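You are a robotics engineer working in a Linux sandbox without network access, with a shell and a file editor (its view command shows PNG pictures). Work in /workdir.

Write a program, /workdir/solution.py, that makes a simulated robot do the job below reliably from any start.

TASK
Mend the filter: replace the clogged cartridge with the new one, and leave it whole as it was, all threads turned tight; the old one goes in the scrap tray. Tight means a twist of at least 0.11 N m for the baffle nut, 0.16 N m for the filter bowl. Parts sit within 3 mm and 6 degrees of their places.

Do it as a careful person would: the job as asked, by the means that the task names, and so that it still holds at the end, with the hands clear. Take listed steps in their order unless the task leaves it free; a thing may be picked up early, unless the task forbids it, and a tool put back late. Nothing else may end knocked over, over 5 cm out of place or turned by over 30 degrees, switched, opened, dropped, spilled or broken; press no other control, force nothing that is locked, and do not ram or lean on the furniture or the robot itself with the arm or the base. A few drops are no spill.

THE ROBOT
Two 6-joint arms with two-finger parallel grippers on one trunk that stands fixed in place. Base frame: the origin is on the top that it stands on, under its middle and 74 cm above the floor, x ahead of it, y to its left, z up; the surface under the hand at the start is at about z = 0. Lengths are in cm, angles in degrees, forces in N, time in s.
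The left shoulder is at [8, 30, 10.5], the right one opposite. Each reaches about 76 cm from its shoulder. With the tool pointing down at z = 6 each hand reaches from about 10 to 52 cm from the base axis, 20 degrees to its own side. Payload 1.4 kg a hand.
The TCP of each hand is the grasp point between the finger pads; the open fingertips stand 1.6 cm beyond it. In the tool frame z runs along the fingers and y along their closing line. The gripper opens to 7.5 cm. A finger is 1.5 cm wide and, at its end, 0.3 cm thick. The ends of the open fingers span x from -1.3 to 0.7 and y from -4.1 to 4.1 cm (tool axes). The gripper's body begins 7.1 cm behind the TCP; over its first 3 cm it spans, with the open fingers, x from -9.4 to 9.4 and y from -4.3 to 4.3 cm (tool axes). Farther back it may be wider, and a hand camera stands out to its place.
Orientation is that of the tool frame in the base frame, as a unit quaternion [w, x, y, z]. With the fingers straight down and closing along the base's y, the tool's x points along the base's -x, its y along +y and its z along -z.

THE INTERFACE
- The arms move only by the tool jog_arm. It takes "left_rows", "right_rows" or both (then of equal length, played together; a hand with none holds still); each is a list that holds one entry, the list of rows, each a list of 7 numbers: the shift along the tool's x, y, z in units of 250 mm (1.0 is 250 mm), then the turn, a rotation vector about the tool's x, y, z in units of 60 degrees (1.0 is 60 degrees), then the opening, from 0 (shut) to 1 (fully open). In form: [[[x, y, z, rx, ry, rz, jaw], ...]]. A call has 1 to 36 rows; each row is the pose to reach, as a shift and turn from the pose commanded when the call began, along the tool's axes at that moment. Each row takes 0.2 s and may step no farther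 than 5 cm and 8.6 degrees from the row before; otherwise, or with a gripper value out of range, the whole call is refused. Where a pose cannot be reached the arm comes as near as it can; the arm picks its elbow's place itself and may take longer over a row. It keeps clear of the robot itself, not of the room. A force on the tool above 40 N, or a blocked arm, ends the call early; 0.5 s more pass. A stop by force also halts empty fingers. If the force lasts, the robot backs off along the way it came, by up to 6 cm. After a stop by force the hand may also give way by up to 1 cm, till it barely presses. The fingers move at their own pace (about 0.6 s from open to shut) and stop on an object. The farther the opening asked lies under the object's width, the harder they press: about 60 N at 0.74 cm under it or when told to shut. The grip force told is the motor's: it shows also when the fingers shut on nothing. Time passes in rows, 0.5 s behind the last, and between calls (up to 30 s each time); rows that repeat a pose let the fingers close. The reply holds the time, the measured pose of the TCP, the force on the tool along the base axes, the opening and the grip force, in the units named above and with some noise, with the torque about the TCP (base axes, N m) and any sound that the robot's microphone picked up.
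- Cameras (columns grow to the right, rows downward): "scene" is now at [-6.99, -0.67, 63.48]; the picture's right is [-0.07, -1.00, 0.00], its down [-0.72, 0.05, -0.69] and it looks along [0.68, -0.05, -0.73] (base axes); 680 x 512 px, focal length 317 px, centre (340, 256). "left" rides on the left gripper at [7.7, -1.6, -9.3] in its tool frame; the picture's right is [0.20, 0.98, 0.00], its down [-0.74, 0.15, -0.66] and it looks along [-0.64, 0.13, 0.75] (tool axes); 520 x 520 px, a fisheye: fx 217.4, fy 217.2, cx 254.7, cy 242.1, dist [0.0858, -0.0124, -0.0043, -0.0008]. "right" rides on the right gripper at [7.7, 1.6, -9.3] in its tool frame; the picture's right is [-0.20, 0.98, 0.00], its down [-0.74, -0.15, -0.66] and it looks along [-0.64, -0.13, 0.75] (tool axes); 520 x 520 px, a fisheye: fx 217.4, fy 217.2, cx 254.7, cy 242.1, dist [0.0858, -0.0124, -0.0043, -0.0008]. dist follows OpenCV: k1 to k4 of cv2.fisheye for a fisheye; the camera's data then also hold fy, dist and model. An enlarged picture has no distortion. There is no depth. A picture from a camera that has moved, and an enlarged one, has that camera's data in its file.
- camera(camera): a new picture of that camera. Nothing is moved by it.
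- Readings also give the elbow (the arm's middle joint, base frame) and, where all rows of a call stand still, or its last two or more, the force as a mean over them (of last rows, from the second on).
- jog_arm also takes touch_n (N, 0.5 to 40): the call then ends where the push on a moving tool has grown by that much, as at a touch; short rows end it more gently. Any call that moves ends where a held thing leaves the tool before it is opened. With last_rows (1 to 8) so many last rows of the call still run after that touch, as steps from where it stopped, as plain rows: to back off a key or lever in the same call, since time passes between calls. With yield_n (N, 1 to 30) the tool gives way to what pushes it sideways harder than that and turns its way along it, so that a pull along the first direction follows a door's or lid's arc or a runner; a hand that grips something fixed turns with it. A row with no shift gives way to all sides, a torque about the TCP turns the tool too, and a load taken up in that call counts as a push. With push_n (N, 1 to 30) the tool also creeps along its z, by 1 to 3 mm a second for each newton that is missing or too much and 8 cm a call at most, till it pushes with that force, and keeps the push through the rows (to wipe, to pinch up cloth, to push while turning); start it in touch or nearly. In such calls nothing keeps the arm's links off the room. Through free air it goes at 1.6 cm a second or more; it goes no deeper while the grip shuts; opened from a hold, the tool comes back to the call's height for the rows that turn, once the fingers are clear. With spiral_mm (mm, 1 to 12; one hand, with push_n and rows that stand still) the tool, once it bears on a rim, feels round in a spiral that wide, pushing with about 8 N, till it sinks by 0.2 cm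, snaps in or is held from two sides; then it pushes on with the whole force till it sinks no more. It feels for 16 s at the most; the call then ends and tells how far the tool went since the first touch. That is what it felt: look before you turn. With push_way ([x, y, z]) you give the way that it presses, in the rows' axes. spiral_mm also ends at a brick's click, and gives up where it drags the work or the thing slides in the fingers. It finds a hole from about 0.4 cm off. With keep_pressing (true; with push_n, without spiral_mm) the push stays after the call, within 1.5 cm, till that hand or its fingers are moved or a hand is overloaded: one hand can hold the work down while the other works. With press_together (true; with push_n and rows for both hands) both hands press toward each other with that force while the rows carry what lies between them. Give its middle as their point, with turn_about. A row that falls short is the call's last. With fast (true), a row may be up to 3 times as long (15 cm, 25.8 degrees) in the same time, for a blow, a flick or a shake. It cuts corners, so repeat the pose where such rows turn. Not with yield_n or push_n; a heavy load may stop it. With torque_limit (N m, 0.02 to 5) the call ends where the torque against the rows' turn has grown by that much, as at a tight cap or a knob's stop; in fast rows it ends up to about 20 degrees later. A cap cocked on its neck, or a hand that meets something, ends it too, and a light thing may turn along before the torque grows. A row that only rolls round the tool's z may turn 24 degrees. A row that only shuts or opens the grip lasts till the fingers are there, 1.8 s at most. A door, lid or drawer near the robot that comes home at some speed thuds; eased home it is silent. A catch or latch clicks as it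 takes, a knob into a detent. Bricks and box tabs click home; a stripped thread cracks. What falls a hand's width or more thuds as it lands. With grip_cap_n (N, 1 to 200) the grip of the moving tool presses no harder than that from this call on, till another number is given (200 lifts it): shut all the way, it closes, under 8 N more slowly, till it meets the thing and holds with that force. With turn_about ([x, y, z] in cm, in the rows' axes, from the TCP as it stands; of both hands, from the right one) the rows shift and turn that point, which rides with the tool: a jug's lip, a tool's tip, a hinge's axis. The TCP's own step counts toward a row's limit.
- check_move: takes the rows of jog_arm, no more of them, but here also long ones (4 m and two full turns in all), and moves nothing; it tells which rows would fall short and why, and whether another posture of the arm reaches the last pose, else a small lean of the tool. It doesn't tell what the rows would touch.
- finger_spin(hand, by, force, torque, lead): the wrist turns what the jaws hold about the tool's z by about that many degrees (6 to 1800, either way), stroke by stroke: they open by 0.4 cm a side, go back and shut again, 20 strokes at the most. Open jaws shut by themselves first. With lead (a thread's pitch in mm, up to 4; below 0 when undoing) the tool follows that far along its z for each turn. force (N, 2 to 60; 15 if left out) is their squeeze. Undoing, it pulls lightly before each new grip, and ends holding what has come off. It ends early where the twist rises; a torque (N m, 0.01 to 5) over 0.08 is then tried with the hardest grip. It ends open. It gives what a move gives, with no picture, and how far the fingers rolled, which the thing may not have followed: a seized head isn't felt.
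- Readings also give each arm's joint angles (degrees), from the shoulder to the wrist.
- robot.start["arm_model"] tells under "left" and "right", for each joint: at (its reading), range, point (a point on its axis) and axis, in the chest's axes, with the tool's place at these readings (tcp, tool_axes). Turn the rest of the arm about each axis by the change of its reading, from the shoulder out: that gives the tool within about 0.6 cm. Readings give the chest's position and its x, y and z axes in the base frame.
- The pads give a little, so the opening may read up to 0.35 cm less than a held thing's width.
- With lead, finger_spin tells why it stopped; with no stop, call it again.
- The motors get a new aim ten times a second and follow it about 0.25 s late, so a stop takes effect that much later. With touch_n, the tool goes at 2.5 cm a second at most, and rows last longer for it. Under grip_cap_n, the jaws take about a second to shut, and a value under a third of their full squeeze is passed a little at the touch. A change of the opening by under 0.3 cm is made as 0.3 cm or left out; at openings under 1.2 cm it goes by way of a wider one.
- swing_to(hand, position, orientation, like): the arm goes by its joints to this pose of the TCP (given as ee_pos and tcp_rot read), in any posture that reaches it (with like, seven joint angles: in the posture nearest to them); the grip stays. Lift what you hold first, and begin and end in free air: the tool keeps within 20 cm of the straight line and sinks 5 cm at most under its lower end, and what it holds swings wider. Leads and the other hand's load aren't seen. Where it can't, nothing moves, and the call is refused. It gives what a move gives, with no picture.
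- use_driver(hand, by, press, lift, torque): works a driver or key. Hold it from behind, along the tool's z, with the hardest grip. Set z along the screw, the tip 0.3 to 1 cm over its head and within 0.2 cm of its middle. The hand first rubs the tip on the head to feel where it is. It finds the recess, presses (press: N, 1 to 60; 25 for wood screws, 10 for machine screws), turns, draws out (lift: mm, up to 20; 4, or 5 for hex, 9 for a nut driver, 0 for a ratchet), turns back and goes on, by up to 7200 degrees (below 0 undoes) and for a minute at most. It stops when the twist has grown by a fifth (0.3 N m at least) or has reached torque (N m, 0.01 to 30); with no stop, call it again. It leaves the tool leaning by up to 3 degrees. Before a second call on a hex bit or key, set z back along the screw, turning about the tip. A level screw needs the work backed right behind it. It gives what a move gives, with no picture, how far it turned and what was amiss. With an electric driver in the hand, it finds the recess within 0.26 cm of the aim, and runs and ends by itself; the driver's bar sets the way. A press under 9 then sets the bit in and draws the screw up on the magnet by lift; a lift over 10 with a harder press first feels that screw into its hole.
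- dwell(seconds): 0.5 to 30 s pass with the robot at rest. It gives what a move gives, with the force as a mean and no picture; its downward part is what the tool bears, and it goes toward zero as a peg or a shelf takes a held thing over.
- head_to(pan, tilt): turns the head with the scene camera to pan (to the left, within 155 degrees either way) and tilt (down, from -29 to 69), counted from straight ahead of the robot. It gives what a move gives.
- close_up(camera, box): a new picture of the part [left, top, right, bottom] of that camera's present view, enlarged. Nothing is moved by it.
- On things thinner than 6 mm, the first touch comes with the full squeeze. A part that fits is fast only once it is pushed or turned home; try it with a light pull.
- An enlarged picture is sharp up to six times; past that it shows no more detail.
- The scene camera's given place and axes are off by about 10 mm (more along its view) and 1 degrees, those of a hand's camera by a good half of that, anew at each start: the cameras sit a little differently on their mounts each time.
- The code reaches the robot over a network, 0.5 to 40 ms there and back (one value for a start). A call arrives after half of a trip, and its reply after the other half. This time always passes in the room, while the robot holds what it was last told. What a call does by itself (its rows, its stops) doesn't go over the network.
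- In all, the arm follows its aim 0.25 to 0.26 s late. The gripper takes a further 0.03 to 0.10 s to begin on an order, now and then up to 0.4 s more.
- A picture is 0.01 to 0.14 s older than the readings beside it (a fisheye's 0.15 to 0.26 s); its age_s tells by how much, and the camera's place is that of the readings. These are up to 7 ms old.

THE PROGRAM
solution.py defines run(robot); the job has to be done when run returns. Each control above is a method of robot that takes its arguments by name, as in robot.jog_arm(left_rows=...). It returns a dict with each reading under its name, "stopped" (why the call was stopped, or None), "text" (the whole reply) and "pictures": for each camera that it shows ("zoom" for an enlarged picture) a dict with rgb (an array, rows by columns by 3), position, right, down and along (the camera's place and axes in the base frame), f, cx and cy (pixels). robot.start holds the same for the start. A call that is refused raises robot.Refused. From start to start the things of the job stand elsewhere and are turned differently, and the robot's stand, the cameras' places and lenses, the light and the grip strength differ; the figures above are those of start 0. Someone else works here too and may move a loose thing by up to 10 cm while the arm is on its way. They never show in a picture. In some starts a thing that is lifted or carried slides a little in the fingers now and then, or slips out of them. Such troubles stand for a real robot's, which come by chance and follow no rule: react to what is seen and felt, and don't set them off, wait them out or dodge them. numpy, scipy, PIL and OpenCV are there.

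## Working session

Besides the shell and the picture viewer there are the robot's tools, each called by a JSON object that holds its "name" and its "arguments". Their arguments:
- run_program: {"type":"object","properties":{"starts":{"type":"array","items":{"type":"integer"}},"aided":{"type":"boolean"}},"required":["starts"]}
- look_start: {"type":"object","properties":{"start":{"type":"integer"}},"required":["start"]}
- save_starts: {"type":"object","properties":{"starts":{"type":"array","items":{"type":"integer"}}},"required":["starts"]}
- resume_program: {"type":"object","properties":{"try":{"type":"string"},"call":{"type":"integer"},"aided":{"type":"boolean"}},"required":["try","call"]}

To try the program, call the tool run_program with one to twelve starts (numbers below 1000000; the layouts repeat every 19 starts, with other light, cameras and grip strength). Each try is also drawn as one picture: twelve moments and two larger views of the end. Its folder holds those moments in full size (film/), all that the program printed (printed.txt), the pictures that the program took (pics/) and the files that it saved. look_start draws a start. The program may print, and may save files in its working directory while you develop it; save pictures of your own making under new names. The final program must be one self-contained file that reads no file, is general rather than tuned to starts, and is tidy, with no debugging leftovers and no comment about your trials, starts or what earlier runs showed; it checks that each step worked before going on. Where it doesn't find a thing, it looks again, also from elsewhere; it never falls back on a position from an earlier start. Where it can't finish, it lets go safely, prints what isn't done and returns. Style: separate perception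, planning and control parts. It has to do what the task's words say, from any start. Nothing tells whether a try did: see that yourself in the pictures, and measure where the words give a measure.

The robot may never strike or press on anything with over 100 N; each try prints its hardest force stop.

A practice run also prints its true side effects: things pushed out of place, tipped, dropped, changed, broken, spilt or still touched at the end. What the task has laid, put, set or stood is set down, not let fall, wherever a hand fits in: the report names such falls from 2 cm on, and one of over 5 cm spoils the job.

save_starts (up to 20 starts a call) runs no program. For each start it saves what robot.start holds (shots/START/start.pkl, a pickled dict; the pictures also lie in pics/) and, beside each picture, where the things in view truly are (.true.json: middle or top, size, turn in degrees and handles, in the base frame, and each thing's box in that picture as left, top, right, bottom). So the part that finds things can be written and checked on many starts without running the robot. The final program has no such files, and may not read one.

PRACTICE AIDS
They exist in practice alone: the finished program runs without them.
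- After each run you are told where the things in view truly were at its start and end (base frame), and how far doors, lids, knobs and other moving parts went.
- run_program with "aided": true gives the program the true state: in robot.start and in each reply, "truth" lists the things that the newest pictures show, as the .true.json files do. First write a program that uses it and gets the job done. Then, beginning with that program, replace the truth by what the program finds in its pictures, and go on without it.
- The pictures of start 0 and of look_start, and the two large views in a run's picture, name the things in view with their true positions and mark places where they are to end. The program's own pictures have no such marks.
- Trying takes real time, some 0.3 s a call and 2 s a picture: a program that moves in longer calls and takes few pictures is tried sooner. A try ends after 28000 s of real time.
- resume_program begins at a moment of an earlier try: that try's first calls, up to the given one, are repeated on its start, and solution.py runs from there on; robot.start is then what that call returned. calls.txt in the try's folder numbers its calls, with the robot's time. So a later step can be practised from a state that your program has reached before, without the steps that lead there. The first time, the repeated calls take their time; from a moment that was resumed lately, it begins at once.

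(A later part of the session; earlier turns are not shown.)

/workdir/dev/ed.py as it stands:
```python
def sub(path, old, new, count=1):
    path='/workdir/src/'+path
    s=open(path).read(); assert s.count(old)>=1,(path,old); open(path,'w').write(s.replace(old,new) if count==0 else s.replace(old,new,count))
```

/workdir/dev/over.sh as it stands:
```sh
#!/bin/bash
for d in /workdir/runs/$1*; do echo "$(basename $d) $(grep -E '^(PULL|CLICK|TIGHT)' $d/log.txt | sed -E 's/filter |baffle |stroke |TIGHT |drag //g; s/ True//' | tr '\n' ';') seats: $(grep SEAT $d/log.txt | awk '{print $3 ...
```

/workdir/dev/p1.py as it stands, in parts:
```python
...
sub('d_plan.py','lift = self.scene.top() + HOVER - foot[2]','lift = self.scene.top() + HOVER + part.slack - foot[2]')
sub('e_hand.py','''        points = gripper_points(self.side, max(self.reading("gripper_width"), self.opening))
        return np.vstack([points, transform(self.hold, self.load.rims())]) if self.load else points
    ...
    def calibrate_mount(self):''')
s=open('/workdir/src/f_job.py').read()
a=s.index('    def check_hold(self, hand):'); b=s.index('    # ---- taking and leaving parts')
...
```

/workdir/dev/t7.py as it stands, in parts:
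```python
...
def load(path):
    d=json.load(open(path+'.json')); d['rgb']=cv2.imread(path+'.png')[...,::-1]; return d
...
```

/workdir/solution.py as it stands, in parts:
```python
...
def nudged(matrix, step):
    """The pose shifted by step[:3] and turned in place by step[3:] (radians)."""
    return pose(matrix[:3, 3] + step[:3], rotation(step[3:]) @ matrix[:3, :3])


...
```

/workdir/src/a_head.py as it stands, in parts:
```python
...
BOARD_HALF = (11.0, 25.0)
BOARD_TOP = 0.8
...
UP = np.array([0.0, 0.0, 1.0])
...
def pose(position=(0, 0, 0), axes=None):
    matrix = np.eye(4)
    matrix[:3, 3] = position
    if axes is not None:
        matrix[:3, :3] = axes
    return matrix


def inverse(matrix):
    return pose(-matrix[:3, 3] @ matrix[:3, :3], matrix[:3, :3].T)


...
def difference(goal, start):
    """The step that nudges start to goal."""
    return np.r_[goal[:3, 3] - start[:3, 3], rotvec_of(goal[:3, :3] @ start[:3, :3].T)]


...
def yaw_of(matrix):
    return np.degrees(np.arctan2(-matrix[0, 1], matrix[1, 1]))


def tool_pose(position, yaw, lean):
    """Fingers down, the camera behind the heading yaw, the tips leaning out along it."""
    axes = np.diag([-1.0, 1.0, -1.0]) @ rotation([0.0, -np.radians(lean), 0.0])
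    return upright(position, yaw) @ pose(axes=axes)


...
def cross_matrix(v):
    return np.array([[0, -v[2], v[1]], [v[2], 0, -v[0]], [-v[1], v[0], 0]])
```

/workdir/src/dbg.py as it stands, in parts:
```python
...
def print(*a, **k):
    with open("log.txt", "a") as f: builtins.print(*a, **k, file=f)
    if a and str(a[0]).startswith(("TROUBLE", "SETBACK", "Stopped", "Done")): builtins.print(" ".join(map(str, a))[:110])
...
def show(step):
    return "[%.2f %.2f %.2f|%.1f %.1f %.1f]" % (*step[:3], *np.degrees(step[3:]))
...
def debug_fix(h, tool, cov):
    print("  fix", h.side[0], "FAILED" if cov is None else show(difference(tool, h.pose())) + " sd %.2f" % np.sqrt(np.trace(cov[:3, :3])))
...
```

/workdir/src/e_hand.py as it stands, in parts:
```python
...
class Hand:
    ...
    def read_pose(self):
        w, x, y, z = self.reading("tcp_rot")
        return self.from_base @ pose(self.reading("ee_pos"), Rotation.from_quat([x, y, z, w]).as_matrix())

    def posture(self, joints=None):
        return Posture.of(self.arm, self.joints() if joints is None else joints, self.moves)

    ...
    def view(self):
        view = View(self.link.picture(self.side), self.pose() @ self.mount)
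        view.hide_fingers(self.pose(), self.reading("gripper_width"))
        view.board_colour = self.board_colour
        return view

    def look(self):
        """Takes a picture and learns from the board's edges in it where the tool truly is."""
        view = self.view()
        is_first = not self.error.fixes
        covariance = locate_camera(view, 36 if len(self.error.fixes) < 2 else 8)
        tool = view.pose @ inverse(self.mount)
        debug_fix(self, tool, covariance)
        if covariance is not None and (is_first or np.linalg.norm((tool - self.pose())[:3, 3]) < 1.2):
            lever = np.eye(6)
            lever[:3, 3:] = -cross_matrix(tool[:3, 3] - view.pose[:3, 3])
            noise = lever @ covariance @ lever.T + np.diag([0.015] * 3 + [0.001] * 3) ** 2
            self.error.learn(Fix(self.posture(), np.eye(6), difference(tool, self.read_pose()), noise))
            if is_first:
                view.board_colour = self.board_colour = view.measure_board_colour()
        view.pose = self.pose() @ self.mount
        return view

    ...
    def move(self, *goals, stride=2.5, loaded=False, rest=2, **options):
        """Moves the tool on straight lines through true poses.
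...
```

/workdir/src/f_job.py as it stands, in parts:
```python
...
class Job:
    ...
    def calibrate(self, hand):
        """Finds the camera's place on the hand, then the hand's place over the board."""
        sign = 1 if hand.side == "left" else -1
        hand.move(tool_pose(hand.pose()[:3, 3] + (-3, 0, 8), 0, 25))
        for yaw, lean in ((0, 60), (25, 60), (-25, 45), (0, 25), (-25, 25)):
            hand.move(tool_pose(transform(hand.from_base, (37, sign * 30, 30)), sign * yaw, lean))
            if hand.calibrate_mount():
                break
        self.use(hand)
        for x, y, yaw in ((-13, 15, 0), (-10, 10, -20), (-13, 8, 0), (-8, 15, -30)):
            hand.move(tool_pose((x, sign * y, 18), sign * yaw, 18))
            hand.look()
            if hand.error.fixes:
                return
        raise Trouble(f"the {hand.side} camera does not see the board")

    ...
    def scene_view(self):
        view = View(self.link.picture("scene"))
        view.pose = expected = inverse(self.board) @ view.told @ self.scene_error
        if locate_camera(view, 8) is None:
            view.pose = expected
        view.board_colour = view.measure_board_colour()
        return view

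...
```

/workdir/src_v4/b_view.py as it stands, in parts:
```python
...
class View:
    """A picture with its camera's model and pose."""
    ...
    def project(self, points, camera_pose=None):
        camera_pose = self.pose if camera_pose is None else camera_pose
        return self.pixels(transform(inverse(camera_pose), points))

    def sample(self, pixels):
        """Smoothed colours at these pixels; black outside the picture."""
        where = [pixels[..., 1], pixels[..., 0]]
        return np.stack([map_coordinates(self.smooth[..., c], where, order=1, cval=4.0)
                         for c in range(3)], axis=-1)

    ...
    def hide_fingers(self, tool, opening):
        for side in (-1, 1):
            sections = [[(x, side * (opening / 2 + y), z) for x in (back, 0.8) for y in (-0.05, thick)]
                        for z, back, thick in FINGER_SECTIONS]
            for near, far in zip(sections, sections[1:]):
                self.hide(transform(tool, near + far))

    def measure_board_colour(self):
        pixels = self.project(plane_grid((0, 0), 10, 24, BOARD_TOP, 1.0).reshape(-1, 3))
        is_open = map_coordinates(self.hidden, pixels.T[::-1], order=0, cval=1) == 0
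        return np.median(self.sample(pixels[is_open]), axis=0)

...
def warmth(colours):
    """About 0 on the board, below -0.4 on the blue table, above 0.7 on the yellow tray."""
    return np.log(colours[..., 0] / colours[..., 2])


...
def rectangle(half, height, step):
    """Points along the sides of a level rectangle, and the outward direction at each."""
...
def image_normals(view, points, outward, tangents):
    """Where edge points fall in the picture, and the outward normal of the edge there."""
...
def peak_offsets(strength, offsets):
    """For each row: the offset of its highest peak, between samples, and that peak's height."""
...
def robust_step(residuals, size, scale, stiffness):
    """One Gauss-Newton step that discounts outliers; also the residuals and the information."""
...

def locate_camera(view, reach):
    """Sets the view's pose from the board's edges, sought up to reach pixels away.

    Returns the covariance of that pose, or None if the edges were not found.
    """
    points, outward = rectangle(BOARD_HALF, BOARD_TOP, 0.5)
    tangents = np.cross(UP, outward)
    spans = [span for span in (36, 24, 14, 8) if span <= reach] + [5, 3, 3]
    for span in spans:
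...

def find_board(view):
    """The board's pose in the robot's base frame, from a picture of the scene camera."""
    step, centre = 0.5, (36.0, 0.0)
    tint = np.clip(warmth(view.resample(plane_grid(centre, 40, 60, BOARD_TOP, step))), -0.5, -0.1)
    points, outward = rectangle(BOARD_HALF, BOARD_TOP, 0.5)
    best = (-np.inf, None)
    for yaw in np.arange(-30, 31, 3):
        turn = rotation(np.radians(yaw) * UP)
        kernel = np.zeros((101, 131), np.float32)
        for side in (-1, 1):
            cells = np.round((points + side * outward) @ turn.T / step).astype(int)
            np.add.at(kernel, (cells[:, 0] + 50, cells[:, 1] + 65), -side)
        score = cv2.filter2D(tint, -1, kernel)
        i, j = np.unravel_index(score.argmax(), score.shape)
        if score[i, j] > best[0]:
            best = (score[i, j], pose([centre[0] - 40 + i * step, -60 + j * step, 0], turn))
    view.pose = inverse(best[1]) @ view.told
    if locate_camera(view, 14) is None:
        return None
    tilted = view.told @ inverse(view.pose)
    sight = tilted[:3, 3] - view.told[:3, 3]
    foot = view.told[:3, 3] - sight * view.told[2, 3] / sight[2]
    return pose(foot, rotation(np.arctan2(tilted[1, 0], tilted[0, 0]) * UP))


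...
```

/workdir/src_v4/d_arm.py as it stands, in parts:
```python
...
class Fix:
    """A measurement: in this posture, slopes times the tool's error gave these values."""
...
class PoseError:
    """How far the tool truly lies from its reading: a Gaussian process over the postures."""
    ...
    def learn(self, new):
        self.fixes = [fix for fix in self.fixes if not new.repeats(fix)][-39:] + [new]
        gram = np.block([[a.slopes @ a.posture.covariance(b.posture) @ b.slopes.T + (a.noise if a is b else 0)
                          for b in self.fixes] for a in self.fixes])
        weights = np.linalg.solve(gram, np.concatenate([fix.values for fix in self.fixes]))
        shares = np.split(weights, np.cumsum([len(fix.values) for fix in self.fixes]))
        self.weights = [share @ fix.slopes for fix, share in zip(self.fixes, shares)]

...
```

```bash
cd /workdir; dev/over.sh 035 | cut -c1-230; for s in 63 64; do echo == $s; sed -E 's/lag \[[^]]*\]//' runs/035_start$s/log.txt | grep -v TRUE | cut -c1-150 | sed -n '1,42p'; done
```

```text
035_start23 PULL 14;nut 18 +84 Tz 0.24 0.03;bowl 9 +71 Tz 0.41 0.04;CLICK 11; seats: 1 2 1 1  slides:  low:  search: 2 setb: 0 t1238
035_start39 PULL 20;nut 18 +71 Tz 0.24 0.03;bowl 9 +64 Tz 0.34 0.05;CLICK 13; seats: 1 2 1 1  slides: cartridge-0.29 nut-0.86  low:  search: 2 setb: 1 t1292
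035_start54 PULL 18;nut 18 +63 Tz 0.24 0.03;bowl 9 +69 Tz 0.33 0.04;CLICK 17; seats: 1 2 1 1  slides:  low:  search: 2 setb: 0 t1228
035_start59 PULL 16;nut 18 +76 Tz 0.24 0.03;bowl 9 +79 Tz 0.32 0.04;CLICK 15; seats: 1 2 1 1  slides:  low:  search: 3 setb: 2 t1187
035_start60 PULL 16;nut 18 +82 Tz 0.25 0.03;bowl 9 +63 Tz 0.33 0.04;CLICK 11; seats: 1 2 1 6  slides:  low:  search: 2 setb: 0 t1261
035_start61 PULL 20;nut 18 +63 Tz 0.26 0.03;bowl 9 +65 Tz 0.48 0.06;CLICK 17; seats: 1 3 1 1  slides:  low:  search: 2 setb: 0 t1295
035_start62 PULL 14;nut 18 +75 Tz 0.26 0.03;bowl 9 +71 Tz 0.33 0.04;CLICK 13; seats: 1 2 1 1  slides:  low: cartridge0.29  search: 3 setb: 2 t1196
035_start63  seats:  slides:  low:  search: 2 setb: 4 t89
035_start64  seats:  slides:  low:  search: 2 setb: 4 t96
035_start65 PULL 18;nut 18 +86 Tz 0.23 0.02;bowl 9 +62 Tz 0.34 0.03;CLICK 13; seats: 1 2 1 1  slides: bowl-0.49  low:  search: 2 setb: 0 t1193
035_start66 PULL 20;nut 18 +82 Tz 0.23 0.02;bowl 9 +74 Tz 0.37 0.05;CLICK 15; seats: 1 2 1 1  slides:  low:  search: 2 setb: 0 t1194
035_start67 PULL 14;nut 18 +86 Tz 0.28 0.05;bowl 9 +74 Tz 0.45 0.04;CLICK 11; seats: 1 2 1 1  slides:  low:  search: 2 setb: 1 t1280
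== 63
   r t2 4 [3.01 -34.10 21.15 y0 l25 s-0]  F 1 -0 0.3 Tz 0.03 w 7.51 0  
   r t4 5 [3.22 -34.48 30.02 y-0 l60 s-0]  F 1 0 1.9 Tz 0.04 w 7.51 0  
mount [ 0.87 -0.04 -0.36]
   r t7 12 [-13.15 -15.16 17.73 y0 l19 s0]  F 0 -0 0.5 Tz 0.0 w 7.51 0  
  fix r [2.29 -4.15 -3.78|6.7 -0.1 4.2] sd 0.17
   l t9 4 [3.49 25.26 20.36 y-0 l25 s0]  F 1 1 1.6 Tz 0.03 w 7.51 0  
   l t11 5 [3.57 25.65 30.10 y0 l60 s-0]  F 0 -0 0.3 Tz 0.01 w 7.51 0  
mount [0.35 0.27 0.42]
   r t15 19 [-5.44 -35.91 20.70 y1 l26 s1]  F -0 -0 -0.6 Tz -0.03 w 7.51 0 right hand out of reach, approached as far as the arm can: row 15 (row 15: 
   l t18 10 [-12.82 15.05 17.90 y0 l18 s0]  F 0 1 1.0 Tz 0.03 w 7.51 0  
  fix l [-0.65 0.78 -0.11|0.6 0.2 2.6] sd 0.20
  SEARCH scrap tray [  4.29 -17.66   0.8 ] score 0.72 ERR [-0.21 -0.16  0.  ] y-90.0 t0
  SEARCH new cartridge [ 2.85 16.24  0.8 ] score 0.56 ERR [0.05 0.04 0.  ] y-144.0 t0
STEP take_off bowl guard t18 cpu 2 head (array([0. , 0. , 5.2]), -90.0, 0)
   l t23 16 [-3.46 32.72 22.71 y-0 l28 s-0]  F -0 0 -0.8 Tz -0.01 w 7.51 0  
   r t29 23 [2.07 -5.74 19.60 y109 l72 s-0]  F -3 -1 -1.3 Tz -0.01 w 3.03 0  
  fix r [-1.82 4.86 1.90|-6.4 1.8 -5.6] sd 0.16
  CONFIRM bowl guard [0.46 0.42 5.  ] score 0.10 ERR [0.46 0.42 0.  ] y-90.0 t0
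   r t30 3 [1.07 -2.96 15.46 y110 l72 s0]  F -2 -1 -0.1 Tz 0.01 w 3.03 0  
  fix r FAILED
  CONFIRM bowl guard [-0.56  0.3   5.  ] score 0.01 ERR [-0.56  0.3   0.  ] y-90.0 t0
   r t33 7 [0.01 -0.24 13.71 y110 l72 s0]  F 0 -0 1.3 Tz 0.0 w 3.03 0  
  fix r [2.80 8.77 1.28|-6.6 9.3 -5.9] sd 0.46
  CONFIRM bowl guard [-1.   -0.58  5.  ] score 0.06 ERR [-1.   -0.58  0.  ] y-90.0 t0
   r t34 1 [0.08 -0.25 13.47 y110 l72 s0]  F 1 0 -0.0 Tz 0.04 w 3.03 0  
   r t35 1 [0.18 -0.24 13.56 y110 l72 s-0]  F 1 0 -0.5 Tz 0.01 w 3.03 0  
   r t37 1 [0.19 -0.24 13.54 y110 l72 s0]  F 0 0 -0.2 Tz -0.03 w 0.0 27  
   r t38 1 [0.20 -0.25 13.55 y110 l72 s0]  F -0 -0 0.2 Tz -0.01 w 2.99 0  
   r t40 5 [2.43 -6.65 19.64 y109 l72 s-0]  F -1 0 -1.2 Tz -0.05 w 2.99 0  
   l t42 3 [-3.25 32.69 22.95 y-0 l28 s0]  F -1 0 -1.6 Tz 0.0 w 7.51 0  
SETBACK the bowl guard does not come out of its catch t42
STEP take_off bowl guard t42 cpu 3 head (array([0. , 0. , 5.2]), -90.0, 0)
   r t44 3 [1.94 -5.55 19.63 y110 l72 s0]  F -2 -1 -0.8 Tz -0.02 w 2.99 0  
  fix r [-1.83 4.95 1.89|-6.4 1.7 -5.5] sd 0.17
  CONFIRM bowl guard [0.44 0.48 5.  ] score 0.07 ERR [0.44 0.48 0.  ] y-90.0 t0
   r t45 2 [1.03 -2.93 15.64 y110 l72 s-0]  F 1 0 1.3 Tz -0.04 w 2.99 0  
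  fix r FAILED
  CONFIRM bowl guard [-0.82  1.    5.  ] score -0.02 ERR [-0.82  1.    0.  ] y-90.0 t0
   r t48 7 [0.01 -0.20 13.53 y110 l72 s-0]  F 1 0 1.1 Tz 0.03 w 2.99 0  
  fix r [1.35 5.27 1.56|-6.4 6.1 -6.0] sd 0.47
  CONFIRM bowl guard [-0.87 -0.84  5.  ] score 0.08 ERR [-0.87 -0.84  0.  ] y-90.0 t0
   r t49 1 [0.13 -0.25 13.50 y110 l72 s-0]  F -1 -1 -0.9 Tz 0.0 w 2.99 0  
== 64
   r t2 4 [7.92 -34.36 21.11 y0 l25 s-0]  F 0 -0 0.2 Tz 0.0 w 7.49 0  
   r t4 5 [7.95 -34.75 29.87 y-0 l59 s-0]  F -0 0 0.1 Tz 0.01 w 7.49 0  
mount [-0.48 -0.34  0.  ]
   r t8 13 [-12.71 -14.93 17.77 y0 l19 s0]  F -0 -1 -0.5 Tz -0.03 w 7.49 0  
  fix r [1.69 -3.48 -3.46|7.0 -1.4 -0.7] sd 0.18
   l t9 4 [8.24 25.11 20.55 y-0 l25 s0]  F 1 1 0.8 Tz -0.02 w 7.49 0  
   l t11 5 [8.44 25.63 30.01 y0 l60 s-0]  F -0 -1 -0.1 Tz 0.03 w 7.49 0  
mount [-0.15 -0.01  0.03]
   r t16 21 [0.97 -41.60 23.07 y-0 l28 s-0]  F 0 1 0.6 Tz -0.02 w 7.49 0  
   l t20 11 [-12.74 14.98 17.78 y-0 l19 s0]  F -1 0 -0.2 Tz 0.0 w 7.49 0  
  fix l [-0.86 0.83 -0.18|-0.1 2.0 -0.5] sd 0.19
  SEARCH scrap tray [  5.02 -17.53   0.8 ] score 0.71 ERR [ 0.52 -0.03  0.  ] y-90.0 t0
  SEARCH new cartridge [-2.47 12.03  0.8 ] score 0.56 ERR [0.03 0.03 0.  ] y137.0 t0
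STEP take_off bowl guard t20 cpu 2 head (array([0. , 0. , 5.2]), -90.0, 0)
   l t25 18 [1.14 32.51 22.96 y-0 l28 s-0]  F 0 0 0.1 Tz 0.02 w 7.49 0  
   r t32 27 [1.90 -5.59 19.79 y110 l72 s-0]  F -0 -1 0.3 Tz 0.01 w 3.0 0  
  fix r [-1.79 4.78 1.53|-6.7 4.4 -3.5] sd 0.17
  CONFIRM bowl guard [1.   0.69 5.  ] score 0.07 ERR [1.   0.69 0.  ] y-90.0 t0
   r t34 3 [0.90 -3.05 15.64 y110 l72 s0]  F -1 -1 0.7 Tz -0.02 w 3.0 0  
  fix r [-1.50 4.97 1.34|-6.7 3.8 -3.7] sd 0.44
  CONFIRM bowl guard [ 0.52 -0.73  5.  ] score 0.06 ERR [ 0.52 -0.73  0.  ] y-90.0 t0
   r t36 8 [0.11 -0.18 13.41 y110 l72 s0]  F -2 -2 -0.1 Tz 0.02 w 3.0 0  
  fix r FAILED
  CONFIRM bowl guard [-0.98  0.33  5.  ] score 0.06 ERR [-0.98  0.33  0.  ] y-90.0 t0
   r t38 1 [0.10 -0.15 13.47 y110 l72 s-0]  F 1 0 -1.2 Tz 0.03 w 3.0 0  
   r t39 1 [0.10 -0.26 13.48 y110 l72 s0]  F 1 1 -0.4 Tz 0.01 w 3.0 0  
   r t40 1 [0.15 -0.25 13.67 y110 l72 s-0]  F -2 -1 -0.5 Tz -0.03 w 3.0 0  
   r t42 1 [0.10 -0.30 13.64 y111 l72 s-0]  F -1 -0 -0.1 Tz 0.02 w 0.0 39  
   r t43 1 [0.08 -0.30 13.64 y111 l72 s-0]  F 0 0 -0.0 Tz 0.02 w 3.0 0  
   r t45 5 [2.67 -6.51 19.63 y110 l72 s-0]  F -1 0 -1.1 Tz -0.01 w 3.0 0  
   l t46 3 [1.51 32.51 22.99 y-0 l28 s-0]  F 1 0 1.1 Tz 0.05 w 7.49 0  
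SETBACK the bowl guard does not come out of its catch t46
STEP take_off bowl guard t46 cpu 3 head (array([0. , 0. , 5.2]), -90.0, 0)
   r t48 3 [1.90 -5.73 19.72 y110 l72 s0]  F 3 1 0.9 Tz 0.01 w 3.0 0  
  fix r [-1.84 4.73 1.49|-6.6 4.4 -3.4] sd 0.18
  CONFIRM bowl guard [1.   0.78 5.  ] score 0.07 ERR [1.   0.78 0.  ] y-90.0 t0
   r t50 3 [0.82 -2.79 15.45 y110 l72 s0]  F 2 1 0.7 Tz 0.0 w 3.0 0  
  fix r [-1.29 5.04 1.34|-6.8 4.3 -3.8] sd 0.46
  CONFIRM bowl guard [ 0.82 -0.93  5.  ] score 0.06 ERR [ 0.82 -0.93  0.  ] y-90.0 t0
   r t52 7 [0.11 -0.39 13.66 y110 l72 s0]  F -2 -2 -0.0 Tz 0.03 w 3.0 0  
  fix r [2.76 -0.37 0.65|-7.2 13.3 -3.4] sd 0.68
  CONFIRM bowl guard [-0.85  0.04  5.  ] score 0.06 ERR [-0.85  0.04  0.  ] y-90.0 t0
```

```bash
cd /workdir; ls runs/035_start63/pics | head -12; cat runs/0[23]*/log.txt | grep -A4 "^mount" | grep "fix" | awk '{gsub(/[\[\]|]/," "); print $2,$3,$4,$5,$6,$7,$8}' | python3 -c "
import sys,numpy as np
np.set_printoptions(precision=1,suppress=True)
R=[l.split() for l in sys.stdin]
for s in 'lr':
    a=np.array([r[1:] for r in R if r[0]==s and len(r)==7],float); print(s,len(a),sum(r[0]==s and len(r)<7 for r in R)); print(np.percentile(a,[0,3,16,50,84,97,100],axis=0))
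"; python3 - <<'E'
import cv2,numpy as np,glob
ims=[]
for s in (63,64,65):
    f=sorted(glob.glob(f'/workdir/runs/035_start{s}/pics/*right.png'))
    ims.append(cv2.imread(f[1]))
    print(f[:3])
cv2.imwrite('/workdir/pics/m.png',np.hstack(ims))
E
```

```text
000_left.json
000_left.png
000_right.json
000_right.png
000_scene.json
000_scene.png
003_zoom.json
003_zoom.png
006_right.json
006_right.png
009_zoom.json
009_zoom.png
l 60 0
[[-2.3 -1.5 -0.5 -2.5 -6.  -6.2]
 [-2.2 -1.2 -0.4 -1.8 -3.8 -6. ]
 [-1.4 -0.4 -0.3 -1.5 -1.3 -3.6]
 [-0.5  0.4  0.   0.4  0.2 -0.9]
 [ 1.   1.6  0.2  3.1  2.4  0.9]
 [ 2.9  2.7  0.6  4.9  4.2  3.3]
 [ 3.   3.5  0.8  5.6  4.6  5. ]]
r 60 0
[[-4.  -4.2 -3.8 -3.6 -4.1 -5.8]
 [-2.2 -2.3 -1.5 -3.5 -3.1 -5.3]
 [-1.4 -1.2 -0.3 -2.  -2.5 -3. ]
 [-0.5 -0.2 -0.2 -0.3 -0.6 -0.7]
 [ 1.1  1.3  0.2  2.1  1.5  0.8]
 [ 1.8  2.4  0.4  3.6  3.1  4.1]
 [ 2.3  4.2  0.4  7.   3.1  4.5]]
['/workdir/runs/035_start63/pics/000_right.png', '/workdir/runs/035_start63/pics/006_right.png', '/workdir/runs/035_start63/pics/018_right.png']
['/workdir/runs/035_start64/pics/000_right.png', '/workdir/runs/035_start64/pics/006_right.png', '/workdir/runs/035_start64/pics/018_right.png']
['/workdir/runs/035_start65/pics/000_right.png', '/workdir/runs/035_start65/pics/006_right.png', '/workdir/runs/035_start65/pics/018_right.png']
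```

View /workdir/pics/m.png

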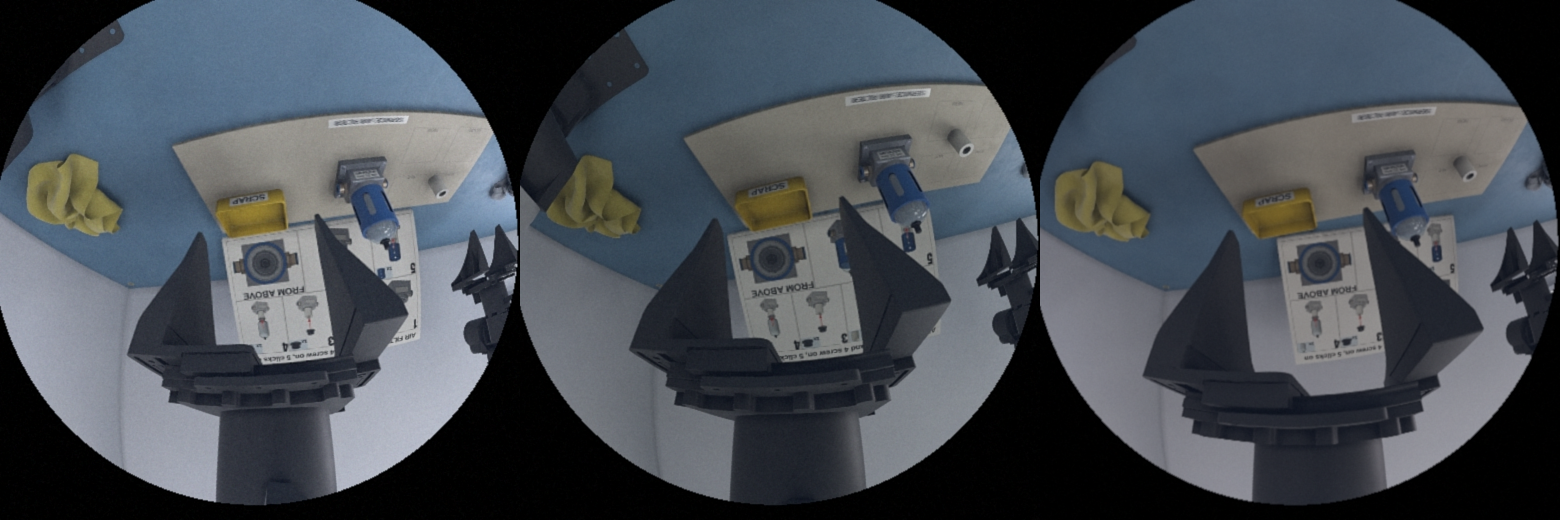

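```bash
cd /workdir/dev; cat > t48.py <<'E'
from logs import *
import os
D=[]
for d in sorted(glob.glob('/workdir/runs/03[1-5]*')):
    if not os.path.exists(d+'/pics/000_scene.png'): continue
    B=find_board(View(load(d+'/pics/000_scene')))
    for side in('left','right'):
        f=sorted(glob.glob(d+f'/pics/*_{side}.png'))
        if len(f)<2: continue
        pic=load(f[1][:-4]); pic['rgb']=np.ascontiguousarray(pic['rgb'])
        D.append(dict(id=d.split('/')[-1]+side[0],pic=pic,side=side,B=B))
pickle.dump(D,open('/tmp/first.pkl','wb')); print(len(D), D[0]['pic'].keys())
E
python3 t48.py; cat > t49.py <<'E'
from logs import *
D=pickle.load(open('/tmp/first.pkl','rb'))
def first_view(e):
    v=View(e['pic']); v.pose=inverse(e['B'])@v.told
    s=-1 if e['side']=='left' else 1
    r=np.array([-s*.2,.98,0]);dn=np.array([-.74,-s*.15,-.66]);al=np.array([-.64,-s*.13,.75])
    M=pose((7.7,s*1.6,-9.3),Rotation.from_matrix(np.array([r,dn,al]).T).as_matrix())
    v.hide_fingers(v.pose@inverse(M),7.5); return v
def overlay(v,cols,poses):
    img=cv2.resize(v.rgb,None,fx=2,fy=2)
    for c,P in zip(cols,poses):
        for p in v.project(rectangle(BOARD_HALF,BOARD_TOP,.5)[0],P): cv2.circle(img,tuple(np.int32(p*2+.5).tolist()),2,c,-1)
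    return img
if __name__=='__main__':
    ims=[]
    for e in D:
        if e['id'] in('035_start63r','035_start64r'):
            v=first_view(e); P=v.pose; c=locate_camera(v,36); print(show(difference(v.pose,P)),c is None)
            ims.append(overlay(v,[(255,0,0),(0,255,0)],[P,v.pose])[:640,200:])
    cv2.imwrite('/workdir/pics/m.png',np.hstack(ims)[...,::-1])
E
python3 t49.py
```

```text
120 dict_keys(['position', 'right', 'down', 'along', 'f', 'cx', 'cy', 'fy', 'dist', 'model', 'age_s', 'rgb'])
[-1.62 0.34 -0.10|-0.5 -1.6 0.1] False
[-0.05 0.89 -0.29|0.5 -2.5 -3.8] False
```

View /workdir/pics/m.png

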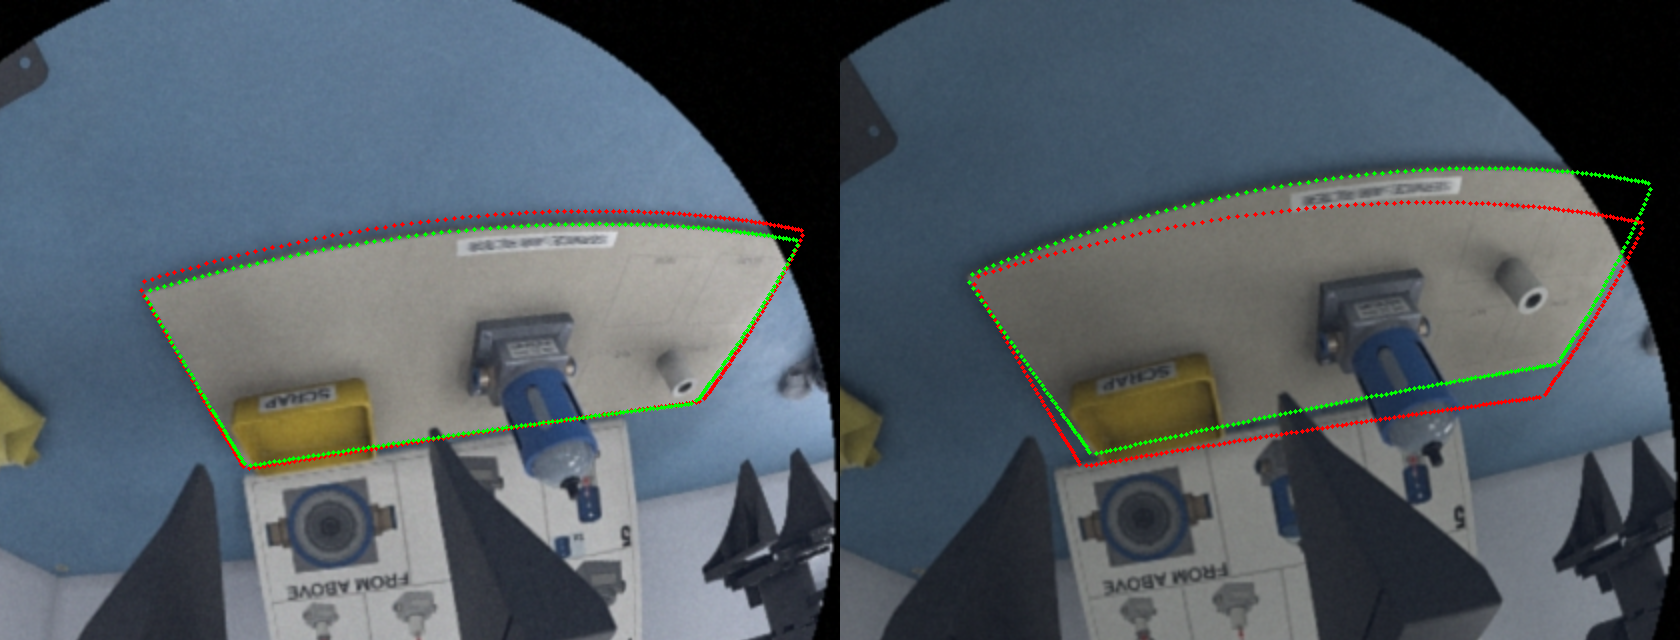

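```bash
cd /workdir/dev; cat > t50.py <<'E'
from t49 import *
import solution as so
rng=np.random.default_rng(0); bad=0; n=0; t0=time.time()
ref={}
for e in D:
    v=first_view(e); P=v.pose; R=[]
    for k in range(8):
        v.pose=nudged(P,rng.normal(size=6)*[.6,.6,.4,.012,.012,.012]*(k>0)); c=locate_camera(v,36)
        R.append(np.r_[difference(v.pose,P),c is not None])
    R=np.array(R); med=np.median(R[:,:6],axis=0); off=np.linalg.norm(R[:,:3]-med[:3],axis=1)>.5
    ref[e['id']]=nudged(P,med)
    if off.any() or not R[:,6].all(): print(e['id'],show(med),'wrong accepted',(off&(R[:,6]>0)).sum(),'none',(R[:,6]==0).sum())
print((time.time()-t0)/len(D)/8)
pickle.dump(ref,open('/tmp/ref.pkl','wb'))
a=np.array([difference(ref[e['id']],first_view(e).pose) for e in D]); a[:,3:]*=57.3
print(a.mean(0),a.std(0),np.abs(a).max(0))
E
python3 t50.py
```

```text
035_start63r [-1.62 0.33 -0.10|-0.5 -1.6 0.1] wrong accepted 2 none 0
035_start64l [-0.49 0.90 0.20|-0.1 1.9 -0.5] wrong accepted 1 none 0
035_start64r [-0.03 0.84 -0.31|0.6 -2.5 -3.7] wrong accepted 3 none 0
0.036975398163000744
[-0.29  0.4  -0.17  0.29 -0.14 -0.94] [1.34 1.03 0.52 2.04 2.06 2.23] [3.69 3.26 1.49 5.54 6.04 6.2 ]
```

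```bash
cd /workdir/dev; python3 - <<'E'
from ed import sub
s=open('/workdir/src/b_view.py').read()
a=s.index('def locate_camera('); b=s.index('def find_board(')
s=s[:a]+'''def fit_edges(view, start, spans):
    """Fits the view's pose to the board's edges, which are sought so many pixels away in each round.

    Returns how many edge points agree (0 if too few), the pose and its covariance.
    """
    view.pose = start
    points, outward = rectangle(BOARD_HALF, BOARD_TOP, 0.5)
    tangents = np.cross(UP, outward)
    for span in spans:
        pixels, normals = image_normals(view, points, outward, tangents)
        offsets = np.arange(-span - 4, span + 4.1, 0.5)
        colours = view.sample(pixels[:, None] + offsets[:, None] * normals[:, None])
        tint, lit = warmth(colours), colours.max(axis=-1) > 22
        inner, outer = tint[:, :-12], tint[:, 12:]
        is_rim = ((inner > -0.25) & (inner < 0.5) & (outer < inner - 0.22)
                  & lit[:, :-12] & lit[:, 12:])
        fall = (colours[:, 5:-7, 0] - colours[:, 7:-5, 0]) * is_rim
        found, height = peak_offsets(fall, offsets[6:-6])
        seen = height > 4
        if seen.sum() < 40:
            return 0, start, None
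        targets = (pixels + found[:, None] * normals)[seen]

        def misses(step):
            moved = view.project(points[seen], nudged(view.pose, step))
            return ((moved - targets) * normals[seen]).sum(axis=1)

        for scale in (span / 2, span / 4, span / 8):
            step, miss, information = robust_step(misses, 6, scale, [1] * 3 + [100] * 3)
            view.pose = nudged(view.pose, step)
    agreeing = (np.abs(miss) < 0.5).sum()
    if agreeing < max(40, 0.6 * seen.sum()):
        return 0, start, None
    return agreeing, view.pose, 0.5 ** 2 * np.linalg.inv(information)


def locate_camera(view, is_rough=False):
    """Sets the view's pose from the board's edges; a rough pose is tried from many sides.

    Returns the covariance of that pose, or None if the edges were not found.
    """
    tries = [(view.pose, (8, 5, 3, 3))]
    if is_rough:
        shifts = np.random.default_rng(0).normal(size=(24, 6)) * (1, 1, 0.4, 0.025, 0.025, 0.025)
        tries += [(nudged(view.pose, shift), (36, 24, 14, 8, 5, 3, 3)[k % 3:]) for k, shift in enumerate(shifts)]
    _, view.pose, covariance = max((fit_edges(view, *start) for start in tries), key=lambda fit: fit[0])
    return covariance


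'''+s[b:]
open('/workdir/src/b_view.py','w').write(s)
sub('b_view.py','if locate_camera(view, 14) is None:','if locate_camera(view, is_rough=True) is None:')
sub('f_job.py','''        view.pose = expected = inverse(self.board) @ view.told @ self.scene_error
        if locate_camera(view, 8) is None:
            view.pose = expected
''','''        view.pose = inverse(self.board) @ view.told @ self.scene_error
        locate_camera(view)
''')
s=open('/workdir/src/e_hand.py').read()
a=s.index('        is_first = not self.error.fixes'); b=s.index('        view.pose = self.pose() @ self.mount\n        return view')
s=s[:a]+'''        was_rough = not self.is_calibrated()
        covariance = locate_camera(view, was_rough)
        tool = view.pose @ inverse(self.mount)
        debug_fix(self, tool, covariance)
        agrees = np.linalg.norm((tool - self.pose())[:3, 3]) < 1.2
        if covariance is not None and (agrees or was_rough):
            if not agrees:
                self.error = PoseError()
            lever = np.eye(6)
            lever[:3, 3:] = -cross_matrix(tool[:3, 3] - view.pose[:3, 3])
            noise = lever @ covariance @ lever.T + np.diag([0.015] * 3 + [0.001] * 3) ** 2
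            self.error.learn(Fix(self.posture(), np.eye(6), difference(tool, self.read_pose()), noise))
            if was_rough:
                view.board_colour = self.board_colour = view.measure_board_colour()
'''+s[b:]
open('/workdir/src/e_hand.py','w').write(s)
sub('e_hand.py','''    def look(self):
''','''    def is_calibrated(self):
        """Whether two views of the board have agreed on where the tool is."""
        return len(self.error.fixes) > 1

    def look(self):
''')
sub('f_job.py','''        for x, y, yaw in ((-13, 15, 0), (-10, 10, -20), (-13, 8, 0), (-8, 15, -30)):
            hand.move(tool_pose((x, sign * y, 18), sign * yaw, 18))
            hand.look()
            if hand.error.fixes:
                return
''','''        for x, y, yaw in ((-12, 15, 0), (-6, 14, -20), (-10, 10, -20), (-13, 8, 0), (-4, 16, -35), (-9, 18, 0)):
            hand.move(tool_pose((x, sign * y, 19), sign * yaw, 18))
            hand.look()
            if hand.is_calibrated():
                return
''')
E
./build.sh; cat > t51.py <<'E'
from t49 import *
ref=pickle.load(open('/tmp/ref.pkl','rb'))
rng=np.random.default_rng(1); t0=time.time(); E=[]
for e in D[int(sys.argv[1])::2]:
    v=first_view(e); 
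    for k in range(8 if '035_start6' in e['id'] else 2):
        v.pose=P=nudged(ref[e['id']],rng.normal(size=6)*[1.6,1.3,.6,.045,.045,.045]); c=locate_camera(v,True)
        d=difference(v.pose,ref[e['id']]); E.append(np.linalg.norm(d[:3]))
        if c is None or E[-1]>.3: print(e['id'],show(difference(P,ref[e['id']])),show(d),c is None)
print(len(E),np.percentile(E,[50,90,99]),(time.time()-t0)/len(E))
E
(python3 t51.py 0 > /tmp/o1 2>&1 & python3 t51.py 1 > /tmp/o2 2>&1; wait); cat /tmp/o1 /tmp/o2
cat > t52.py <<'E'
from data import *
from builtins import print
import glob
E=[]
for n in range(59):
    s=pickle.load(open(f'/workdir/shots/{n}/start.pkl','rb'))
    B=find_board(View(s['pictures']['scene']))
    t=json.load(open(glob.glob(f'/workdir/shots/{n}/pics/*scene.true.json')[0])); t=t if isinstance(t,list) else t.get('things',t)
    c=[x for x in t if x['name']=='filter service board'][0]['centre']
    E.append([*(B[:2,3]-c[:2]),yaw_of(B)])
E=np.array(E); print(E.std(0).round(2),np.abs(E).max(0).round(2))
E
python3 t52.py
```

```text
035_start61l [-3.69 2.63 -0.66|4.3 4.0 0.7] [2.96 -10.27 3.30|14.3 8.1 4.5] False
168 [0.   0.02 0.06] 0.6737816163471767
168 [0.   0.01 0.05] 0.6547167542434874
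[1.09 0.98 0.57] [2.7  3.07 1.55]
```

```bash
cd /workdir; for s in 59 62 67 39; do echo == $s; grep -B4 -A32 -m1 "^SETBACK" runs/035_start$s/log.txt | sed -E 's/lag \[[^]]*\]//' | grep -vE "TRUE (cartridge|clogged|scrap|filter head)|fix" | cut -c1-170 | head -24; done
```

```text
== 59
   l t1121 1 [-2.43 12.21 5.42 y-8 l20 s0]  F -0 0 0.8 Tz -0.04 w 7.32 0  
   l t1123 1 [-2.37 12.27 5.36 y-8 l20 s0]  F -0 -0 0.1 Tz 0.01 w 5.12 28  
   l t1124 2 [-2.43 12.22 6.27 y-8 l20 s0]  F 0 0 -1.7 Tz 0.0 w 5.12 27  IN ERR [ 0.01 -0.1  -0.09] y-69.0 t1
   l t1126 16 [-1.89 9.83 13.49 y-13 l20 s0]  F -2 -0 -1.5 Tz 0.02 w 2.12 0 stopped in row 4 (left hand): the held thing left the tool IN ERR [ 0.34 -2.4   8.14] y-75.0 t
SETBACK the bowl guard slipped out of the fingers t1126
  TRUE bowl guard [-2.1 12.2  3.7] -75.0 0
  TRUE filter bowl [0. 0. 9.] 69.0 0
  TRUE baffle nut [0. 0. 9.] 62.0 0
SETBACK lost bowl guard t1126
  TRUE bowl guard [-2.1 12.2  3.7] -75.0 0
  TRUE filter bowl [0. 0. 9.] 69.0 0
  TRUE baffle nut [0. 0. 9.] 62.0 0
   l t1128 1 [-1.90 9.81 13.49 y-13 l20 s0]  F -0 0 0.4 Tz 0.0 w 7.28 0  
   l t1129 5 [-1.88 9.77 19.26 y-12 l20 s0]  F -2 1 -1.6 Tz -0.03 w 7.28 0  
  SEARCH bowl guard [-2.1  12.13  0.8 ] score 0.65 ERR [ 0.   -0.07  0.  ] y-75.0 t0
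STEP put_on bowl guard t1129 cpu 30 head (array([0. , 0. , 5.2]), -91.0, 0)
PLAN bowl guard left lean 20 yaw -8 merit 0.92
   l t1133 9 [-2.38 12.25 9.32 y-9 l19 s-0]  F 1 -1 0.8 Tz 0.03 w 7.28 0  
  CONFIRM bowl guard [-2.03 12.17  0.8 ] score 0.66 ERR [ 0.07 -0.03  0.  ] y-75.0 t0
   l t1134 3 [-2.22 12.14 9.28 y-8 l20 s-0]  F 1 0 0.6 Tz -0.05 w 7.28 0  
  CONFIRM bowl guard [-2.05 12.17  0.8 ] score 0.66 ERR [ 0.05 -0.03  0.  ] y-75.0 t0
   l t1137 8 [-2.25 12.17 5.58 y-8 l20 s-0]  F -0 0 1.3 Tz -0.02 w 7.28 0  
   l t1138 1 [-2.29 12.15 5.40 y-8 l20 s-0]  F -0 1 1.0 Tz 0.01 w 7.28 0  
   l t1140 1 [-2.21 12.22 5.40 y-8 l20 s0]  F -2 0 -0.7 Tz -0.02 w 7.28 0  
== 62
   l t948 1 [-0.72 20.86 5.07 y11 l20 s0]  F 0 0 -1.0 Tz 0.05 w 6.5 0  
   l t950 1 [-0.72 20.86 5.09 y11 l20 s0]  F 0 0 -0.3 Tz -0.01 w 4.24 23  
   l t951 2 [-0.75 20.83 6.16 y11 l20 s0]  F -1 0 -1.6 Tz -0.06 w 4.24 22  IN ERR [0.07 0.08 0.06] y119.0 t0
   l t954 20 [-0.45 15.37 12.70 y0 l20 s0]  F 0 0 -0.1 Tz 0.0 w 1.51 0 stopped in row 7 (left hand): the held thing left the tool IN ERR [ 0.17 -2.62  7.61] y107.0 t0
SETBACK the filter bowl slipped out of the fingers t954
  TRUE bowl guard [ 6.5 12.1  3.7] -70.0 0
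  TRUE filter bowl [-0.4 18.   5.5] 107.0 0
  TRUE baffle nut [0. 0. 9.] 73.0 0
SETBACK lost filter bowl t954
  TRUE bowl guard [ 6.5 12.1  3.7] -70.0 0
  TRUE filter bowl [-0.4 18.   5.5] 107.0 0
  TRUE baffle nut [0. 0. 9.] 73.0 0
   l t955 1 [-0.45 15.33 12.70 y0 l20 s0]  F 0 -0 0.4 Tz 0.02 w 6.53 0  
   l t958 8 [-0.37 15.33 22.02 y0 l20 s0]  F -2 -1 -1.9 Tz 0.07 w 6.53 0  
  SEARCH filter bowl [-0.75 17.86  0.8 ] score 0.48 ERR [-0.35 -0.14  0.  ] y107.0 t0
STEP put_on filter bowl t958 cpu 26 head (array([0. , 0. , 5.2]), -91.0, 0)
PLAN filter bowl left lean 20 yaw -10 merit 0.98
   l t962 9 [-1.00 17.95 13.04 y-10 l20 s-0]  F 2 -1 1.0 Tz 0.02 w 6.53 0  
  CONFIRM filter bowl [-0.33 18.04  0.8 ] score 0.58 ERR [0.07 0.04 0.  ] y107.0 t0
   l t963 3 [-0.60 18.08 12.81 y-10 l20 s-0]  F 2 -1 0.8 Tz 0.02 w 6.53 0  
  CONFIRM filter bowl [-0.32 18.05  0.8 ] score 0.59 ERR [0.08 0.05 0.  ] y107.0 t0
   l t968 16 [-0.55 18.01 5.21 y-10 l20 s-0]  F -0 0 0.9 Tz -0.02 w 6.53 0  
   l t969 1 [-0.51 18.06 4.96 y-10 l20 s0]  F 2 1 0.3 Tz -0.02 w 6.53 0  
   l t970 1 [-0.51 18.12 4.96 y-10 l20 s0]  F -1 -0 -0.1 Tz 0.01 w 6.53 0  
== 67
   l t251 1 [-0.06 0.08 9.07 y13 l28 s0]  F -1 3 -0.6 Tz -0.03 w 5.59 0  
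   l t256 18 [-0.19 0.20 8.97 y-107 l28 s-0]  F -1 1 -0.5 Tz -0.02 w 5.59 0  
   l t257 1 [-0.06 0.14 9.00 y-108 l29 s0]  F -0 0 -0.0 Tz 0.03 w 4.19 22  
   l t260 9 [0.48 -0.46 9.71 y-49 l30 s0]  F 2 -0 0.5 Tz -0.34 w 3.63 20  IN ERR [ 1.64 -1.63  0.22] y5.0 t11
SETBACK the filter bowl slipped out of the fingers t260
  TRUE bowl guard [ 6.5 12.3  3.7] -70.0 0
  TRUE filter bowl [-1.1  1.1 10.1] 5.0 11
  TRUE baffle nut [-1.   1.   9.6] -90.0 11
   l t261 1 [-0.11 0.11 9.36 y-47 l28 s0]  F -1 2 -0.7 Tz -0.08 w 6.53 0  
   l t264 7 [-0.19 0.45 16.80 y-47 l28 s-0]  F -2 2 -2.2 Tz 0.01 w 6.53 0  
STEP take_off filter bowl t264 cpu 9 head (array([0. , 0. , 5.2]), -90.0, 0)
PLAN filter bowl left lean 28 yaw -47 merit 0.92
   l t265 3 [-0.12 0.18 17.05 y-47 l28 s-0]  F -0 0 -0.3 Tz -0.03 w 6.53 0  
  CONFIRM filter bowl [0.16 0.01 4.9 ] score 0.47 ERR [0.16 0.01 0.  ] y4.0 t0
   l t267 3 [-0.29 0.10 17.07 y-47 l28 s-0]  F 1 -1 0.6 Tz 0.02 w 6.53 0  
  CONFIRM filter bowl [ 0.11 -0.02  4.9 ] score 0.47 ERR [ 0.11 -0.02  0.  ] y4.0 t0
   l t268 1 [-0.17 0.18 17.02 y-48 l28 s0]  F -1 1 -0.2 Tz 0.02 w 6.53 0  
   l t272 16 [-0.26 0.25 9.06 y-48 l28 s0]  F -1 0 -0.1 Tz 0.0 w 6.53 0  
  CONFIRM filter bowl [-0.1   0.22  4.9 ] score 0.42 ERR [-0.1   0.22  0.  ] y4.0 t0
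   l t274 1 [-0.25 0.22 8.96 y-47 l28 s-0]  F 2 -2 0.6 Tz 0.01 w 6.53 0  
   l t275 1 [-0.05 0.17 9.30 y-47 l28 s-0]  F -2 1 -0.3 Tz -0.02 w 6.53 0  
   l t276 1 [-0.20 0.18 9.08 y-47 l28 s-0]  F 0 -0 0.1 Tz -0.02 w 6.53 0  
   l t277 1 [-0.20 0.18 9.08 y-47 l28 s-0]  F -1 0 -0.2 Tz -0.01 w 5.63 0  
   l t280 9 [0.07 0.33 9.07 y-107 l28 s-0]  F 0 -1 0.1 Tz 0.02 w 5.63 0  
== 39
  HOLD baffle nut -0.86 score 0.55 expected ERR [0.06 0.07 0.99] y89.0 t3
   l t697 1 [-0.25 0.30 13.65 y-47 l20 s-0]  F 1 -1 0.9 Tz -0.05 w 2.3 24  IN ERR [0.09 0.02 0.14] y89.0 t3
  HOLD baffle nut -0.15 score 0.55 expected ERR [ 0.1  -0.01  0.16] y89.0 t3
SETBACK the baffle nut has slid to the fingertips t697
  TRUE bowl guard [ 6.5 15.7  3.7] -59.0 0
  TRUE filter bowl [ -7.6 -10.4   5.5] 70.0 0
  TRUE baffle nut [-0.1  0.  11.1] 89.0 3
   l t698 2 [-0.17 0.10 14.69 y-47 l20 s-0]  F -2 2 -1.7 Tz 0.01 w 2.3 24  IN ERR [0.08 0.03 0.19] y89.0 t4
  CONFIRM scrap tray [  4.36 -17.48   0.8 ] score 0.71 ERR [-0.14  0.02 -0.  ] y-90.0 t0
  CONFIRM bowl guard [ 6.54 15.93  0.8 ] score 0.65 ERR [0.04 0.23 0.  ] y-59.0 t0
  CONFIRM filter bowl [ -7.68 -10.41   0.8 ] score 0.62 ERR [-0.08 -0.01  0.  ] y70.0 t0
   l t703 12 [-2.62 10.91 5.90 y-34 l19 s0]  F 1 -1 0.5 Tz 0.0 w 2.3 25  IN ERR [0.17 0.02 0.09] y101.0 t3
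  HOLD baffle nut -0.17 score 0.59 expected ERR [ 0.16 -0.1   0.07] y101.0 t3
   l t705 4 [-2.64 10.71 4.35 y-35 l20 s-0]  F 0 -0 0.9 Tz 0.01 w 2.3 24  IN ERR [ 0.06 -0.1   0.05] y101.0 t4
   l t706 3 [-2.69 10.69 4.26 y-35 l20 s-0]  F 0 0 0.6 Tz 0.04 w 2.3 24  IN ERR [ 0.11 -0.12 -0.04] y101.0 t4
   l t708 3 [-2.60 10.69 4.06 y-35 l20 s-0]  F -0 -0 0.7 Tz 0.06 w 2.3 24  IN ERR [ 0.11 -0.12  0.06] y101.0 t4
   l t709 3 [-2.52 10.68 3.96 y-35 l20 s-0]  F 0 -0 3.3 Tz 0.05 w 2.3 24  IN ERR [ 0.19 -0.03 -0.04] y101.0 t0
   l t711 3 [-2.52 10.67 3.93 y-35 l20 s-0]  F -0 -0 7.1 Tz 0.0 w 2.3 24  IN ERR [ 0.19 -0.04 -0.07] y101.0 t0
set down at -0.02
   l t712 1 [-2.62 10.72 3.79 y-35 l20 s0]  F 0 -0 3.1 Tz -0.01 w 4.6 0  
   l t713 2 [-2.49 10.63 4.88 y-35 l20 s0]  F 0 0 -1.8 Tz 0.02 w 4.6 0  
  CONFIRM baffle nut [-2.23 10.45  0.8 ] score 0.58 ERR [ 0.07 -0.05 -0.05] y101.0 t0
STEP put_on baffle nut t713 cpu 27 head (array([0. , 0. , 5.2]), -89.0, 0)
PLAN baffle nut left lean 20 yaw -35 merit 1.00
```

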